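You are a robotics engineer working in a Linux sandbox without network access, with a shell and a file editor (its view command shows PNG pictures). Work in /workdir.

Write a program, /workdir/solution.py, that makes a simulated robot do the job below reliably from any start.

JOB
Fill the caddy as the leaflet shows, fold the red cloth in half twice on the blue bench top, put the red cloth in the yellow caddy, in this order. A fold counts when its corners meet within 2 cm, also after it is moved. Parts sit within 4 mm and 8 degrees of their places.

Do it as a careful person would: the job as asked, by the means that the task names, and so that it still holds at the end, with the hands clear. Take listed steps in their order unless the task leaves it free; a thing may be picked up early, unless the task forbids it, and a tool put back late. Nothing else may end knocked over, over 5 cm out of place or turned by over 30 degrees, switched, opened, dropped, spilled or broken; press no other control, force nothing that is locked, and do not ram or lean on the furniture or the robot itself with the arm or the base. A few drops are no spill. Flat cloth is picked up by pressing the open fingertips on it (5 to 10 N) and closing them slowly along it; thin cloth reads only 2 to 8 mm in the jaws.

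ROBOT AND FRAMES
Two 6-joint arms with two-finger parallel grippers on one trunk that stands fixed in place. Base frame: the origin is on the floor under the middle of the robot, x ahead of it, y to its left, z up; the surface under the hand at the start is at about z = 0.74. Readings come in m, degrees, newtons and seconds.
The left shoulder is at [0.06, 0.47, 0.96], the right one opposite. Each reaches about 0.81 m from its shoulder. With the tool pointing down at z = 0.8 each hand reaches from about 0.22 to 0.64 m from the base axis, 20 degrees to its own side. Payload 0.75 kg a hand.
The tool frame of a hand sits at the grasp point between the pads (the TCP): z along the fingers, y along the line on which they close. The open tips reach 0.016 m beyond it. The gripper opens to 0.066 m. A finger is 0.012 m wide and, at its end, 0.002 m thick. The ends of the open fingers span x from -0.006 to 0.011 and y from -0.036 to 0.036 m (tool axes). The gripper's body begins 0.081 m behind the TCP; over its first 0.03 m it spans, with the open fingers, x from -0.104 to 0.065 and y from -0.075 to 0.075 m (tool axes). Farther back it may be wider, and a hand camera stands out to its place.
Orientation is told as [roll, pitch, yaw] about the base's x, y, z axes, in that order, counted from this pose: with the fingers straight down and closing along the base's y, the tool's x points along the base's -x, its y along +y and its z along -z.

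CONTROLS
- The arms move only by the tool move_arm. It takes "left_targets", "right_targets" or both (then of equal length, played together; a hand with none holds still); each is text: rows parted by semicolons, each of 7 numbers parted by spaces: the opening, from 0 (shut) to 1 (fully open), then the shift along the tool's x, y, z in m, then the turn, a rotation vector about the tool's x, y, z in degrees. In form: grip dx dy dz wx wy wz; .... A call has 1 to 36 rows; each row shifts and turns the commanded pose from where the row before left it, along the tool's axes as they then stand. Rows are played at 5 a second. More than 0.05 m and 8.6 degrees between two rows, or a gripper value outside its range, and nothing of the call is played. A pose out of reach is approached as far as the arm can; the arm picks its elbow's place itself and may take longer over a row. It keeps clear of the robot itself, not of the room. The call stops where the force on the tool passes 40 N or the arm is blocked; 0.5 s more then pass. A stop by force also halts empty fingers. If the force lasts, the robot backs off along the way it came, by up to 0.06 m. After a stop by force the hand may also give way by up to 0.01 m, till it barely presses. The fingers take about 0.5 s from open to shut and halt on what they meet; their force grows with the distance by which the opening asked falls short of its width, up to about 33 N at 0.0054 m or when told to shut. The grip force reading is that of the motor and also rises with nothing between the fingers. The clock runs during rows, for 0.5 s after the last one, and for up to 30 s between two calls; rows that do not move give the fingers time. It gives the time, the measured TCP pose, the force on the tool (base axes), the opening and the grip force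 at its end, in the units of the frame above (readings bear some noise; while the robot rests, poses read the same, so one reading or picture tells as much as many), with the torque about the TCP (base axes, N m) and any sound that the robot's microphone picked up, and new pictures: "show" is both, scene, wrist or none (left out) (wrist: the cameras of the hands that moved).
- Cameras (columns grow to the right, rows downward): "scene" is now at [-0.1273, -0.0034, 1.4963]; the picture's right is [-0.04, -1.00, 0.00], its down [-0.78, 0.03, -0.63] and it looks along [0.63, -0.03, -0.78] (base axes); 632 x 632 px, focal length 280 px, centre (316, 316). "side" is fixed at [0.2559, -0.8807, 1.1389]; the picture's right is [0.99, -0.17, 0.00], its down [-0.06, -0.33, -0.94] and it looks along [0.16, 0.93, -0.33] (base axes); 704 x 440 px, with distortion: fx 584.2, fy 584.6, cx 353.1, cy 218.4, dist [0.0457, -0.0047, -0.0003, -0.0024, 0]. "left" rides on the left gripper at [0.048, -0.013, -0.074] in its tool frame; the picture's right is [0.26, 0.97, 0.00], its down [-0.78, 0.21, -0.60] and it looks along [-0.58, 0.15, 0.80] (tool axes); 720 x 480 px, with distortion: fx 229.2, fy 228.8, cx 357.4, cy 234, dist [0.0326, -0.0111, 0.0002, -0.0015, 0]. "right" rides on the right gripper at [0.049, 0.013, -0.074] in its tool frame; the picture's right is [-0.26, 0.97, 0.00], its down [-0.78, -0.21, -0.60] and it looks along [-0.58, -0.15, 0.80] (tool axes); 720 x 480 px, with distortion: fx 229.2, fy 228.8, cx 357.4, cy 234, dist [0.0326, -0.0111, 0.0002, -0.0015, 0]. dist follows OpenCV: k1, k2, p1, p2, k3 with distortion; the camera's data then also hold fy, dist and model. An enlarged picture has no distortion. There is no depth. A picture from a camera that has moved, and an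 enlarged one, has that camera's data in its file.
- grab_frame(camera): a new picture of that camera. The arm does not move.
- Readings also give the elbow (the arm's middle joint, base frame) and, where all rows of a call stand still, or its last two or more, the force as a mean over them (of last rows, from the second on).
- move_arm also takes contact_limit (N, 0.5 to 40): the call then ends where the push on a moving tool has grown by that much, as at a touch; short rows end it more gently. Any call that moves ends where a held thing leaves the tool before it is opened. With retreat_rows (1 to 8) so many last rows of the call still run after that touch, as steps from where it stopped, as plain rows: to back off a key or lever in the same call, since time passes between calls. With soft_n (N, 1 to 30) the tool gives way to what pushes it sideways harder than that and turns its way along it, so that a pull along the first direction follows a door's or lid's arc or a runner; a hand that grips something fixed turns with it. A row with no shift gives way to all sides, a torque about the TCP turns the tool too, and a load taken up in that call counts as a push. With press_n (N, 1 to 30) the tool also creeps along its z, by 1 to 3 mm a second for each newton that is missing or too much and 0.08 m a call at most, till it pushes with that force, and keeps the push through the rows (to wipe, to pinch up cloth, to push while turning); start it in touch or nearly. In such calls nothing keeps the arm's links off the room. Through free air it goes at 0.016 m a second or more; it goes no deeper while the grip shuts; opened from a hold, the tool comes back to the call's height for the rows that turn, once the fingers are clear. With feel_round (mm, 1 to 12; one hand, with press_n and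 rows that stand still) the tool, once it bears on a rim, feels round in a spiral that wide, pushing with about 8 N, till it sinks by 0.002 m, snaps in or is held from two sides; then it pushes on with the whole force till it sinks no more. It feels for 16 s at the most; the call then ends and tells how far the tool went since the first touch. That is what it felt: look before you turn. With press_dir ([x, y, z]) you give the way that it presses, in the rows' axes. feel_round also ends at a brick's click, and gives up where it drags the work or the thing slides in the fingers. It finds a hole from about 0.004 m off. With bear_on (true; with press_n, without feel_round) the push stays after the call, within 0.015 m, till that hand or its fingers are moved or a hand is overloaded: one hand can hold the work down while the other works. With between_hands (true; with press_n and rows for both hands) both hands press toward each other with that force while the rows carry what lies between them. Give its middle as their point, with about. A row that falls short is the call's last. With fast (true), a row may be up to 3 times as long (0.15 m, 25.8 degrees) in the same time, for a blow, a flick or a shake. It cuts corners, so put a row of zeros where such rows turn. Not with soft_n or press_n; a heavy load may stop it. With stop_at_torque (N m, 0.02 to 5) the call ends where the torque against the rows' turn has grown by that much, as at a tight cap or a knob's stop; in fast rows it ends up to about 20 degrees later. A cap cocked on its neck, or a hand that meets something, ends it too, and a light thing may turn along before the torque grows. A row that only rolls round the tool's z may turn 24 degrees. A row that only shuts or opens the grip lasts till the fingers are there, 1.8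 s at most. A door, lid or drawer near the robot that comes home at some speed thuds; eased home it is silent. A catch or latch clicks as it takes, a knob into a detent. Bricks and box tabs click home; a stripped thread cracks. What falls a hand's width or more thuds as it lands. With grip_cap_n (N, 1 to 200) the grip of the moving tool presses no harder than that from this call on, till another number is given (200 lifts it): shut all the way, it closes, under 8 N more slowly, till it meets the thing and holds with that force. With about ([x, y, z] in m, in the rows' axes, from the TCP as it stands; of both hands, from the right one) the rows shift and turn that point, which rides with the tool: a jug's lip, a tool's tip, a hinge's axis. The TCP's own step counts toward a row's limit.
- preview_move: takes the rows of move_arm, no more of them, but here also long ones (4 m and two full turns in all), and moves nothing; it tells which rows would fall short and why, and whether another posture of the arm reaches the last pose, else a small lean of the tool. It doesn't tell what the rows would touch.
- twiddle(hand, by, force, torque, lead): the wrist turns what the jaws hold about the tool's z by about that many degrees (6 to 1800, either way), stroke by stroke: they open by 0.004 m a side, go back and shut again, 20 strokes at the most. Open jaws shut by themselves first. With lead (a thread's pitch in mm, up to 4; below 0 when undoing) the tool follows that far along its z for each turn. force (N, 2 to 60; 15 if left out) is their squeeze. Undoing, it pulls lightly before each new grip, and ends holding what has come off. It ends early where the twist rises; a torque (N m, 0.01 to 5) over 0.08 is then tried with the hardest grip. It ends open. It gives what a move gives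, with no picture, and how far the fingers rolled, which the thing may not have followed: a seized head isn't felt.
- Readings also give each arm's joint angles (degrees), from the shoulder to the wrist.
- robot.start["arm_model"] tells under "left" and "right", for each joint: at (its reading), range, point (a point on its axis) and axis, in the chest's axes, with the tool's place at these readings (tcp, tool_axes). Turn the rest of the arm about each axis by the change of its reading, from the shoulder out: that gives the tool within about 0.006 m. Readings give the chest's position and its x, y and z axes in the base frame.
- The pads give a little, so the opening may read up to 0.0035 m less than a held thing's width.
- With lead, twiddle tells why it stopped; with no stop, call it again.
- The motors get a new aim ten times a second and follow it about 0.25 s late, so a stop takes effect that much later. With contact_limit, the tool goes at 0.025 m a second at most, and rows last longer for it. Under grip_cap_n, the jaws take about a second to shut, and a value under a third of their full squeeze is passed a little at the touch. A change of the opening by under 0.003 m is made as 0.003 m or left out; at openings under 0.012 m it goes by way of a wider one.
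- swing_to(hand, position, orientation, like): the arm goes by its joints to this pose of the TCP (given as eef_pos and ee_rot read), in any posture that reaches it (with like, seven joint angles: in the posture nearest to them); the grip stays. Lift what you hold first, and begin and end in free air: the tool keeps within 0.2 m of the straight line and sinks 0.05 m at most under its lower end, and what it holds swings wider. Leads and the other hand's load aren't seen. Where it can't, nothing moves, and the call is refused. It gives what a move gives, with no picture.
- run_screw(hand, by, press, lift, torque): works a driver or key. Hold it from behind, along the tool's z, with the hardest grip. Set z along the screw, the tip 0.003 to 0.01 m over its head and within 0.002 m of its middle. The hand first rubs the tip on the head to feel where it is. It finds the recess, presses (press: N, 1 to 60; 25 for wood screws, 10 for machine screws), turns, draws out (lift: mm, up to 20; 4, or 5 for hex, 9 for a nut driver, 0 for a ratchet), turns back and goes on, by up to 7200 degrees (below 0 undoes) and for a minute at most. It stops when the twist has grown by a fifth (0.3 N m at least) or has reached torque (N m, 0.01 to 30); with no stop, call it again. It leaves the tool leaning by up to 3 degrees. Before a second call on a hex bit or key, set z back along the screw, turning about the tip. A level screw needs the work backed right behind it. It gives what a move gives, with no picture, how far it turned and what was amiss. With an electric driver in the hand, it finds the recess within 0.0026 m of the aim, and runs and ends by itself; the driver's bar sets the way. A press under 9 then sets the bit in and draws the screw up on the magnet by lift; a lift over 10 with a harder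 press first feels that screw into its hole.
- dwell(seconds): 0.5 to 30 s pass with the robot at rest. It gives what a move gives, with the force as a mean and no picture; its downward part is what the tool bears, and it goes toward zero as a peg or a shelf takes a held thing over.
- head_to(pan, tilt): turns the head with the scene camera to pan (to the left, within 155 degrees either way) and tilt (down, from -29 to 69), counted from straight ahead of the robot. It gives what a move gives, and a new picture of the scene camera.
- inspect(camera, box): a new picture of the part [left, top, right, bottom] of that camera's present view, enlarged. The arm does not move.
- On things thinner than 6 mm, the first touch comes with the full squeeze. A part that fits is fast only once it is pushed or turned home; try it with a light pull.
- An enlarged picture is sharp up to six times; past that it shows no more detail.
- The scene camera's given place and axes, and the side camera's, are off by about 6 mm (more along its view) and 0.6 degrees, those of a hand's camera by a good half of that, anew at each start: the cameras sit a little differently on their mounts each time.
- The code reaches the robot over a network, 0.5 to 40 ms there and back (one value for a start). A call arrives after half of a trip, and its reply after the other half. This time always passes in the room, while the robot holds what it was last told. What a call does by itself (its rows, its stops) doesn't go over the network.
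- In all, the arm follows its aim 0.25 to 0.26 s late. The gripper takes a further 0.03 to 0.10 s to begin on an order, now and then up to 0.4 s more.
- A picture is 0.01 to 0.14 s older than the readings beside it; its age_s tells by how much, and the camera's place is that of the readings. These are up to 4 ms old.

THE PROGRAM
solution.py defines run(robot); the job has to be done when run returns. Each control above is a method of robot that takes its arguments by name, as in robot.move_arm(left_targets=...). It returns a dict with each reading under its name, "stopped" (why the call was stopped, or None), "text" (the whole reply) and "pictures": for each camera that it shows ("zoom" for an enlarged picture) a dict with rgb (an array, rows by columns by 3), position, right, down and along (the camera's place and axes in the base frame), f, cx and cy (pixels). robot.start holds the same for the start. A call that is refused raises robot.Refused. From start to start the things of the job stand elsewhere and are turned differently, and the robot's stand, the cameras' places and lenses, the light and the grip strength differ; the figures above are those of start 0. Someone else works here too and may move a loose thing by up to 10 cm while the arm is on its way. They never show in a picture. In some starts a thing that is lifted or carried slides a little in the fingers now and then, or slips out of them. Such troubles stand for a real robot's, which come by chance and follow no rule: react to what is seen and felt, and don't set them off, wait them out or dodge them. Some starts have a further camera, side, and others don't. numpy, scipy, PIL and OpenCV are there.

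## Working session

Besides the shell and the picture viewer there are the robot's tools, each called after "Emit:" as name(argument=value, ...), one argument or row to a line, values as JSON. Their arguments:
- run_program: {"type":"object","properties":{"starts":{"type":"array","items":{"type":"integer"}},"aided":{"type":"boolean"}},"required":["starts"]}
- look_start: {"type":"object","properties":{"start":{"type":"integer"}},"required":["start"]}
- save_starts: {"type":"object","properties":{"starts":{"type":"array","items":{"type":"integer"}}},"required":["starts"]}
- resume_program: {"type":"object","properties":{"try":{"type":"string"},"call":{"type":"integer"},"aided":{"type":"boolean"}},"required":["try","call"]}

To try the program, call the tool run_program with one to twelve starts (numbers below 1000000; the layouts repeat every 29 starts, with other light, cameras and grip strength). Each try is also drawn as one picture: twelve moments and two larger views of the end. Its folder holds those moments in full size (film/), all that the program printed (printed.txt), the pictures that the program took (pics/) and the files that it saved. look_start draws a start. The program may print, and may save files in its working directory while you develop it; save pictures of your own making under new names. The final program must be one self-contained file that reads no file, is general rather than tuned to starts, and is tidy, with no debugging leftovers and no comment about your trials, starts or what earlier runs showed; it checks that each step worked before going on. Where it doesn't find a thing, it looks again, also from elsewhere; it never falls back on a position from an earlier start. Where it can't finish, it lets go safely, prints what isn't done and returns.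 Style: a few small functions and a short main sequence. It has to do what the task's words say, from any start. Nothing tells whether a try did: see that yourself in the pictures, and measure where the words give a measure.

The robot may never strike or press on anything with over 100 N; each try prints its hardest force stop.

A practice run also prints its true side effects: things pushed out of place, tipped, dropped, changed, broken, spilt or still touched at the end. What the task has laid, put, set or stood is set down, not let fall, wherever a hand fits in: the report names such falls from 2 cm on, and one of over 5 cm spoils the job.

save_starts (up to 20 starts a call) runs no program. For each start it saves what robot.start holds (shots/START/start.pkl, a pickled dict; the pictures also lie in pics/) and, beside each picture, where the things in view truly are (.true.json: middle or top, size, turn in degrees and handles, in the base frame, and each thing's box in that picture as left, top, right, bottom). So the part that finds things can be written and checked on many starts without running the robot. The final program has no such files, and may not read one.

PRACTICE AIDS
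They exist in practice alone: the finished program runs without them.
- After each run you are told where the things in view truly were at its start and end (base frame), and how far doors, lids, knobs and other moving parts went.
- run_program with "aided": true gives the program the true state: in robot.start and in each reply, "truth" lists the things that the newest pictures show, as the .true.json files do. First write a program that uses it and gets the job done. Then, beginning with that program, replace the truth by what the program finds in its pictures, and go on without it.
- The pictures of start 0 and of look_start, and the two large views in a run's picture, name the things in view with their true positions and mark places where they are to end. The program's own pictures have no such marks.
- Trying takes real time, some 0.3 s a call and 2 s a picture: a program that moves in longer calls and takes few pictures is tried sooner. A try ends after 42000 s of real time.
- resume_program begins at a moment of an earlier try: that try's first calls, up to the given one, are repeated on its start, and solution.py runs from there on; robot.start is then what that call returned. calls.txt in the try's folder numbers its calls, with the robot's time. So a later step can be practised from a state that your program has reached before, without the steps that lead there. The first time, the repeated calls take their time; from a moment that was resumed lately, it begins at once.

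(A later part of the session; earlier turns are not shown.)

View /workdir/v/a.png

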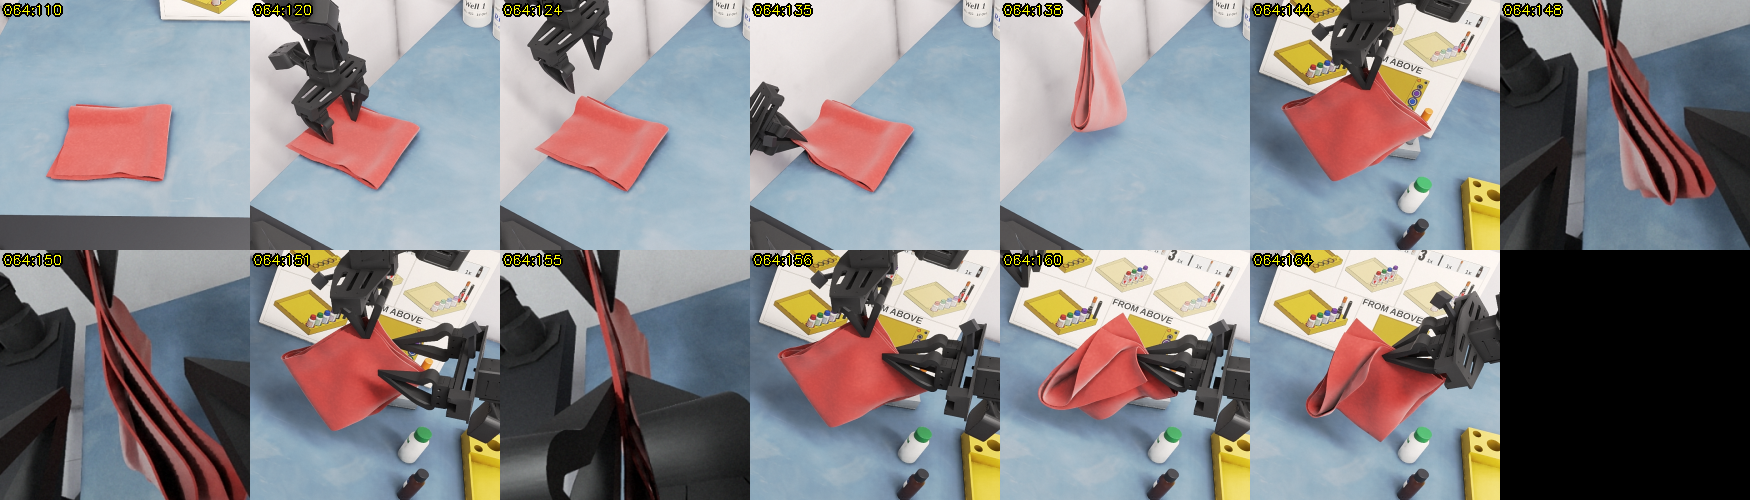

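```bash
cd /workdir; wc -l src/*.py; cat src/a_base.py src/c_arm.py
```

```text
    96 src/a_base.py
   123 src/b_item.py
   185 src/b_view.py
   329 src/c_arm.py
   286 src/d_fill.py
    24 src/e1.py
    11 src/e10.py
     6 src/e11.py
    12 src/e12.py
     7 src/e13.py
    14 src/e14.py
    15 src/e15.py
    23 src/e16.py
     5 src/e17.py
     5 src/e18.py
    35 src/e19.py
    23 src/e2.py
    23 src/e20.py
     6 src/e21.py
     6 src/e22.py
     6 src/e23.py
     6 src/e24.py
    29 src/e3.py
    22 src/e4.py
    41 src/e5.py
    40 src/e6.py
    16 src/e7.py
    20 src/e8.py
    32 src/e9.py
    52 src/q_cloth.py
     4 src/r1.py
     4 src/r2.py
     6 src/r3.py
    40 src/s_cloth.py
   117 src/t_cloth.py
    43 src/u_cloth.py
    31 src/v_cloth.py
    73 src/vis0.py
    82 src/w_cloth.py
   162 src/x_cloth.py
    62 src/x_dev.py
    63 src/xlib.py
    53 src/y_cloth.py
    54 src/z_cloth.py
  2292 total
"""Fill the sampling caddy, fold the cloth twice and lay it in the caddy.

Poses are 4 x 4 matrices in the base frame; lengths are in metres.
"""
import collections
import contextlib
import itertools

import cv2
import numpy as np
from scipy.spatial.transform import Rotation

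inv, norm, rad = np.linalg.inv, np.linalg.norm, np.radians
UP = np.array([0.0, 0.0, 1.0])
DOWN = np.diag([-1.0, 1.0, -1.0])   # the tool's axes with the fingers straight down
BENCH = 0.74
RIM = 0.034                         # height of the caddy's block of holes
WALL = 0.0255                       # height of the caddy's walls
FLOOR = 0.005                       # height of the caddy's floor
HOLES = {                           # x, y and radius in the caddy's frame, as the leaflet shows
    "red": (0.1, -0.099, 0.0185), "green": (0.1, -0.052, 0.0185),
    "blue": (0.1, -0.005, 0.0185), "purple": (0.1, 0.042, 0.0185),
    "spirit": (0.1, 0.079, 0.0134), "thermometer": (0.0825, 0.109, 0.0077),
    "marker": (0.1175, 0.109, 0.0077)}


class Trouble(Exception):
    """A step did not work."""


# ---------------------------------------------------------------- geometry

def turn(vector):
    return Rotation.from_rotvec(vector).as_matrix()


def frame(axes=np.eye(3), origin=(0, 0, 0)):
    pose = np.eye(4)
    pose[:3, :3], pose[:3, 3] = axes, origin
    return pose


def nudge(step):
    """The pose of a shift and a rotation vector."""
    return frame(turn(step[3:6]), step[:3])


def twist(pose):
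    return np.r_[pose[:3, 3], Rotation.from_matrix(pose[:3, :3]).as_rotvec()]


def apply(pose, points):
    return np.asarray(points) @ pose[:3, :3].T + pose[:3, 3]


def apply_each(poses, edges):
    return np.einsum("kij,snj->skni", poses[:, :3, :3], edges) + poses[:, None, :3, 3]


def shifted(pose, by):
    return frame(pose[:3, :3], pose[:3, 3] + by)


def gap(start, goal):
    """Shift and rotation vector from one pose to another, in base axes."""
    return np.r_[(goal - start)[:3, 3], twist(goal @ inv(start))[3:]]


def blend(start, goal, share):
    step = gap(start, goal) * share
    return frame(turn(step[3:]) @ start[:3, :3], start[:3, 3] + step[:3])


def unit(vector):
    return vector / (norm(vector, axis=-1, keepdims=True) + 1e-12)


def heading(vector):
    return np.arctan2(vector[1], vector[0])


def along(angle):
    return np.array([np.cos(angle), np.sin(angle), 0.0])


def tool_pose(point, yaw, tilt=0.0):
    """The fingers lean from straight down toward `yaw` and close level, across it."""
    return frame(turn(UP * yaw) @ turn([0, -tilt, 0]) @ DOWN, point)


def slopes(function, at):
    """The value of a function and its Jacobian."""
    value = function(at)
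    return value, np.stack([(function(at + 1e-5 * e) - value) / 1e-5 for e in np.eye(len(at))], 1)


# ---------------------------------------------------------------- the arms

JOINTS = [0, 1, 3, 4, 5, 6]
STRETCH = 0.588                     # the wrist's greatest working distance from the shoulder
STIFFNESS = np.array([43, 150, 130, 10, 37, 10])   # of the joints, N m per radian
TIP = frame(origin=(0.0025, 0, 0.016))              # between the fingertips
WRIST = 0.2                         # from the wrist to the TCP


class Arm:
    """One arm. It learns how the true hand differs from the readings and makes up for friction."""

    def __init__(self, cell, side):
        self.cell, self.side = cell, side
        model, chest = cell.reply["arm_model"][side], np.array(cell.reply["chest position"])
        self.pivots = np.array(model["point"])[JOINTS] + chest
        self.axes = unit(np.array(model["axis"])[JOINTS])
        self.zero = rad(model["at"])[JOINTS]
        self.limits = rad(model["range"])[JOINTS]
        self.rest = frame(Rotation.from_matrix(np.transpose(model["tool_axes"])).as_matrix(), model["tcp"] + chest)
        self.shoulder = self.pivots[1]
        self.aim = self.read()
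        self.mount = inv(self.aim) @ View(cell.reply["pictures"][side]).told
        # Errors: six joint offsets, the camera's mount, and the arm's place in the scene camera's frame.
        self.errors = np.zeros(16)
        self.doubt = np.diag(np.square([0.01, 0.012, 0.02, 0.04, 0.03, 0.04, 0.003, 0.003, 0.004,
                                        0.006, 0.006, 0.006, 0.008, 0.008, 0.002, 0.01]))
        self.leaning = np.zeros(6)  # the way each joint moved last
        self.stopped = False
        self.grip = 1.0
        self.held = None            # the pose of a held part in the tool's frame

    def reading(self, name):
        return self.cell.reply[f"{self.side}_{name}"]

    def read(self):
        axes = Rotation.from_euler("xyz", self.reading("ee_rot"), degrees=True).as_matrix()
        return frame(axes @ DOWN, self.reading("eef_pos"))

    def chain(self, angles):
        """The tool's pose at these joint angles, and its Jacobian."""
        pose, pivots, axes = np.eye(4), [], []
        for pivot, axis, spin in zip(self.pivots, self.axes, turn(self.axes * (angles - self.zero)[:, None])):
            pivots.append(apply(pose, pivot))
            axes.append(pose[:3, :3] @ axis)
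            pose = pose @ frame(spin, pivot - spin @ pivot)
        pose = pose @ self.rest
        return pose, np.c_[np.cross(axes, pose[:3, 3] - pivots), axes].T

    def solve(self, goal, angles):
        """Joint angles near the given ones that reach the goal, or come within a centimetre of it."""
        for damping in np.repeat([1e-6, 1e-3], 30):
            pose, jacobian = self.chain(angles)
            miss = gap(pose, goal)
            if norm(miss) < 2e-5:
                return angles
            step = np.linalg.solve(jacobian.T @ jacobian + damping * np.eye(6), jacobian.T @ miss)
            angles = angles + step * min(1, 0.3 / norm(step))
        if norm(miss) > 0.01:
            raise Trouble(f"the {self.side} hand can't reach {goal[:3, 3].round(2)}")
        return angles

    def angles(self):
        return self.solve(self.read(), rad(self.reading("joint angles"))[JOINTS])

    def stand(self, errors):
        return frame(turn(UP * errors[15]), errors[12:15] + self.shoulder) @ frame(origin=-self.shoulder)

    def hand(self, angles=None, errors=None):
        """The true pose of the tool."""
        errors = self.errors if errors is None else errors
        return self.stand(errors) @ self.chain((self.angles() if angles is None else angles) + errors[:6])[0]

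    def eye(self, angles=None, errors=None):
        """The true pose of the hand's camera."""
        return self.hand(angles, errors) @ self.mount @ nudge((self.errors if errors is None else errors)[6:12])

    def motors(self, goal, near):
        """The joint readings at which the tool truly is at the goal."""
        return self.solve(inv(self.stand(self.errors)) @ goal, near + self.errors[:6]) - self.errors[:6]

    def learn(self, mismatch, noise):
        """Update the errors so that a measurement's mismatch shrinks (a Kalman step)."""
        miss, slope = slopes(mismatch, self.errors)
        gain = self.doubt @ slope.T @ inv(slope @ self.doubt @ slope.T + noise)
        self.errors = self.errors - gain @ miss
        self.doubt = self.doubt - gain @ slope @ self.doubt + np.diag([1e-6] * 6 + [0] * 10)

    def learn_eye(self, eye, information):
        angles = self.angles()
        self.learn(lambda errors: twist(inv(eye) @ self.eye(angles, errors)),
                   inv(information + np.eye(6)) + np.diag(np.repeat([0.0008, 0.0025], 3) ** 2))

    def lag(self, angles, leaning):
        """How far the joints rest from their aims, by weight and by friction."""
        lever = norm(self.chain(angles)[0][:2, 3] - self.shoulder[:2]) - 0.05 * abs(np.sin(angles[[1, 2, 4]].sum()))
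        sag = np.array([0, 2.8 * lever, 0.35, 0, 0, 0])
        return rad(sag - leaning * np.array([0.13, 0.15 + 1.8 * lever, 0.55, 0.2, 0.3, 0.25]))

    def bearing(self, point):
        return heading(point - self.shoulder)

    def stretch(self, pose):
        return norm(pose[:3, 3] - WRIST * pose[:3, 2] - self.shoulder)

    def reaches(self, pose):
        return self.stretch(pose) <= STRETCH

    def least_tilt(self, point):
        """The least lean from straight down with which the tool reaches a point (inf: it can't)."""
        return next((tilt for tilt in rad(np.arange(0, 71, 2))
                     if self.reaches(tool_pose(point, self.bearing(point), tilt))), np.inf)

    def raised(self, pose, height):
        """A pose lifted by some height, and drawn toward the shoulder as far as the arm needs."""
        pose = shifted(pose, UP * height)
        while not self.reaches(pose):
            pose = shifted(pose, -0.005 * along(self.bearing(pose[:3, 3])))
        return pose

    def aims(self, path):
        """The poses to command so that the tool truly follows a path."""
        angles = self.angles()
        bias = 0 if self.stopped else angles - self.solve(self.aim, angles) - self.lag(angles, self.leaning)
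        aims = []
        for pose in path:
            ahead = self.motors(pose, angles)
            self.leaning = np.where(np.abs(ahead - angles) > rad(0.04), np.sign(ahead - angles), self.leaning)
            angles = ahead
            aims.append(self.chain(angles - self.lag(angles, self.leaning) - bias)[0])
        return aims

    def move(self, *goals, **options):
        return self.cell.move({self: goals}, **options)

    def settle(self, goal, within=0.002, tries=4):
        for _ in range(tries):
            if norm(gap(self.hand(), goal) * np.repeat([1, 0.1], 3)) < within:
                break
            self.move(goal)

    def jaws(self, *openings, **options):
        """Work the fingers, one row for each opening, while the tool stays."""
        return self.cell.play({self: [(self.aim, opening) for opening in openings]}, **options)

    def loaded(self, aim, force):
        """The aim with which the soft joints push by a further force."""
        angles = self.solve(aim, self.angles())
        return self.chain(angles + force @ self.chain(angles)[1][:3] / STIFFNESS)[0]

    def press(self, pose, newtons):
        """Bear down on a surface with the fingertips of a pose, learning its height. Gives the aim without the push."""
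        for attempt in range(5):
            self.settle(shifted(pose, UP * 0.012), 0.003)
            self.move(pose, step=0.004)
            light = self.aim
            self.cell.play({self: [(self.loaded(light, -UP * newtons * share), self.grip) for share in (0.4, 0.7, 1, 1)]})
            angles, before = self.angles(), self.hand()
            self.learn(lambda errors: ((self.hand(angles, errors) - pose) @ TIP)[2:3, 3], [[0.001 ** 2]])
            if abs(before[2, 3] - pose[2, 3]) < 0.0025:
                return light
            self.cell.play({self: [(light, self.grip)]})
        raise Trouble(f"the {self.side} hand doesn't find the bench")

    def creep(self, point, shift):
        """Shift a point of the tool by a few millimetres, without reversing the shoulder or elbow.
        Gives the shift that is due."""
        angles = self.angles()
        pose, jacobian = self.chain(angles + self.errors[:6])
        lever = jacobian[:3] + np.cross(jacobian[3:].T, pose[:3, :3] @ point).T
        step = np.linalg.solve(jacobian, [0, 0, shift[2], 0, 0, 0])
        onward = np.where(np.isin(range(6), (1, 2)) & (step * self.leaning < 0), 0, step)
        if abs(lever[2] @ onward) > 0.4 * abs(shift[2]):
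            step = onward
        step[[0, 4]] += np.linalg.solve(lever[:2, [0, 4]], (shift - lever @ step)[:2])
        before, self.leaning = self.leaning, np.where(np.abs(step) > rad(0.03), np.sign(step), self.leaning)
        slack = 0.8 * (self.lag(angles, before) - self.lag(angles, self.leaning))
        self.cell.play({self: [(self.chain(self.solve(self.aim, angles) + step + slack)[0], self.grip)]})
        return lever @ step

    def posture(self, goal):
        """The joint readings for a pose, with the elbow up and all joints within their ranges."""
        side = 1 if self.side == "left" else -1
        bearing = self.bearing(goal[:3, 3])
        spin = (bearing - heading(goal[:3, 1]) + 1.5 * np.pi) % (2 * np.pi) - np.pi
        angles = self.motors(goal, np.array([-side * bearing, 0.4, 1.3, 0, 1.2, -side * spin]))
        if np.any(np.abs(angles - self.limits.mean(1)) > np.diff(self.limits)[:, 0] / 2 - rad(4)):
            raise Trouble(f"the {self.side} arm has no posture for {goal[:3, 3].round(2)}")
        return angles

    def swing(self, goal):
        """Go through free air to a pose, by the joints; this also tells the arm's aim anew."""
        angles = self.posture(goal)
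        self.leaning = np.sign(angles - self.angles())
        aim = self.chain(angles - self.lag(angles, self.leaning))[0]
        euler = Rotation.from_matrix(aim[:3, :3] @ DOWN).as_euler("xyz", degrees=True)
        try:
            self.cell.call("swing_to", hand=self.side, position=aim[:3, 3].tolist(), orientation=euler.tolist(),
                           like=np.insert(np.degrees(angles), 2, 0).tolist())
            self.aim, self.stopped = aim, False
        except self.cell.robot.Refused:
            self.carry(goal)

    def carry(self, goal):
        """Go gently to a pose by the joints, never below the lower end."""
        start, end = self.angles(), self.posture(goal)
        count = int(np.abs(end - start).max() / rad(5)) + 2
        path = [self.hand(angles) for angles in np.linspace(start, end, count)]
        low = min(path[0][2, 3], goal[2, 3])
        self.move(*(shifted(pose, UP * max(0, low - pose[2, 3])) for pose in path[1:]))

    def park(self):
        side = 1 if self.side == "left" else -1
        aside = tool_pose((0.27, 0.62 * side, 1.08), rad(35 * side))
        if norm(gap(self.hand(), aside)[:3]) > 0.05:
            self.swing(aside)

    def look(self, points=None):
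        """A picture of the hand's camera, enlarged on the points if any are given."""
        view = self.cell.picture(self.side, self.eye(), points)
        view.pose = self.eye()
        return view

    def sight(self, points=None):
        """Measure the camera's pose on the caddy and learn from it."""
        view, caddy = self.look(points), self.cell.caddy
        if self.doubt[3:6, 3:6].trace() > 1e-3:
            spins = turn(rad(list(itertools.product(range(-8, 9), range(-8, 9), range(-6, 7, 2)))))
            seen = best_overlap(view, np.array([view.pose @ frame(s) @ inv(view.pose) @ caddy for s in spins]))
            view.pose = caddy @ inv(seen) @ view.pose
        view.pose, information, met = fit_caddy(view, caddy)
        print('calib',self.side,met.sum()) #DEV
        if met.sum() < 80:
            return None
        self.learn_eye(view.pose, information)
        return view


class Cell:
    """The robot and what it knows of the bench."""

    def __init__(self, robot):
        self.robot, self.reply = robot, robot.start
        self.lenses = {name: View(picture) for name, picture in robot.start["pictures"].items()}
        self.left, self.right = self.arms = [Arm(self, side) for side in ("left", "right")]
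        self.scene_error = np.eye(4)
        self.caddy = None

    def call(self, control, **arguments):
        reply = getattr(self.robot, control)(**arguments)
        if "left_eef_pos" in reply:
            self.reply = reply
        return reply

    def picture(self, camera, pose, points):
        if points is None:
            return View(self.call("grab_frame", camera=camera)["pictures"][camera])
        self.lenses[camera].pose = pose
        return View(self.call("inspect", camera=camera, box=self.lenses[camera].box(points))["pictures"]["zoom"])

    def scene(self, points=None):
        """A picture of the scene camera, enlarged on the points if any are given."""
        view = self.picture("scene", self.scene_error @ self.lenses["scene"].told, points)
        view.pose = self.scene_error @ view.told
        return view

    def play(self, rows, **options):
        """Command each arm's list of (pose, opening)."""
        aims, texts = {arm: arm.aim for arm in rows}, {arm: [] for arm in rows}
        for row in zip(*rows.values()):
            steps = [gap(aims[arm], pose) for arm, (pose, _) in zip(rows, row)]
            parts = 1 + int(max(max(norm(step[:3]) / 0.049, norm(step[3:]) / rad(8.4)) for step in steps))
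            for arm, (pose, opening) in zip(rows, row):
                poses = [blend(aims[arm], pose, i / parts) for i in range(parts + 1)]
                for a, b in itertools.pairwise(poses):
                    step = twist(inv(a) @ b) * np.repeat([1, 180 / np.pi], 3)
                    texts[arm].append((" ".join(f"{v:.5f}" for v in [opening, *step]), b, opening))
                aims[arm] = pose
        for first in range(0, len(texts[arm]), 36):
            batch = {arm: text[first:first + 36] for arm, text in texts.items()}
            reply = self.call("move_arm", **options,
                              **{f"{arm.side}_targets": ";".join(r[0] for r in text) for arm, text in batch.items()})
            for arm, text in batch.items():
                _, aim, arm.grip = text[-1]
                arm.stopped = bool(reply["stopped"])
                arm.aim = arm.read() if arm.stopped else aim
            if reply["stopped"]:
                raise Trouble(reply["stopped"])

    def move(self, goals, step=0.035, **options):
        """Take arms together along straight lines through their lists of true poses."""
        paths, starts = {arm: [] for arm in goals}, [arm.hand() for arm in goals]
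        for ends in zip(*goals.values()):
            steps = [gap(a, b) for a, b in zip(starts, ends)]
            parts = 1 + int(max(max(norm(s[:3]) / step, norm(s[3:]) / rad(7)) for s in steps))
            for arm, a, b in zip(goals, starts, ends):
                paths[arm] += [blend(a, b, (i + 1) / parts) for i in range(parts)]
            starts = ends
        return self.play({arm: [(aim, arm.grip) for aim in arm.aims(path)] for arm, path in paths.items()}, **options)


def caddy_corners(caddy, margin=0.0):
    return apply(caddy, list(itertools.product((-0.13 - margin, 0.13 + margin), (-0.124 - margin, 0.124 + margin), (0, RIM))))


def survey(cell):
    """Find the caddy, and level the scene camera on it."""
    for arm in cell.arms:
        arm.park()
    cell.lenses["scene"] = wide = View(cell.call("head_to", pan=0, tilt=50)["pictures"]["scene"])
    seen, met = find_caddy(cell.scene(caddy_corners(find_caddy(wide)[0], 0.04)))
    cell.caddy = levelled(seen)
    cell.scene_error = cell.caddy @ inv(seen) @ cell.scene_error


def calibrate(arm):
    """Look at the caddy from several postures to learn the arm's errors."""
    middle = arm.cell.caddy[:3, 3]
    bearing = arm.bearing(middle)
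    distance = norm((middle - arm.shoulder)[:2])
    for height, back, swerve, spin in ((0.28, 0.1, 0, 0), (0.2, 0.06, 0.12, -50), (0.2, 0.06, -0.12, 50), (0.24, 0.2, 0, 0)):
        point = arm.shoulder + along(bearing + swerve) * min(distance - back, 0.6 - back)
        point[2] = BENCH + height
        tilt = np.clip(np.arctan2(norm((middle - point)[:2]), height) - rad(30), 0, rad(30))
        pose = tool_pose(point, heading(middle - point), tilt) @ frame(turn(UP * rad(spin)))
        arm.swing(pose)
        arm.sight(caddy_corners(arm.cell.caddy, 0.04) if arm.doubt[3:6, 3:6].trace() < 1e-3 else None)
```

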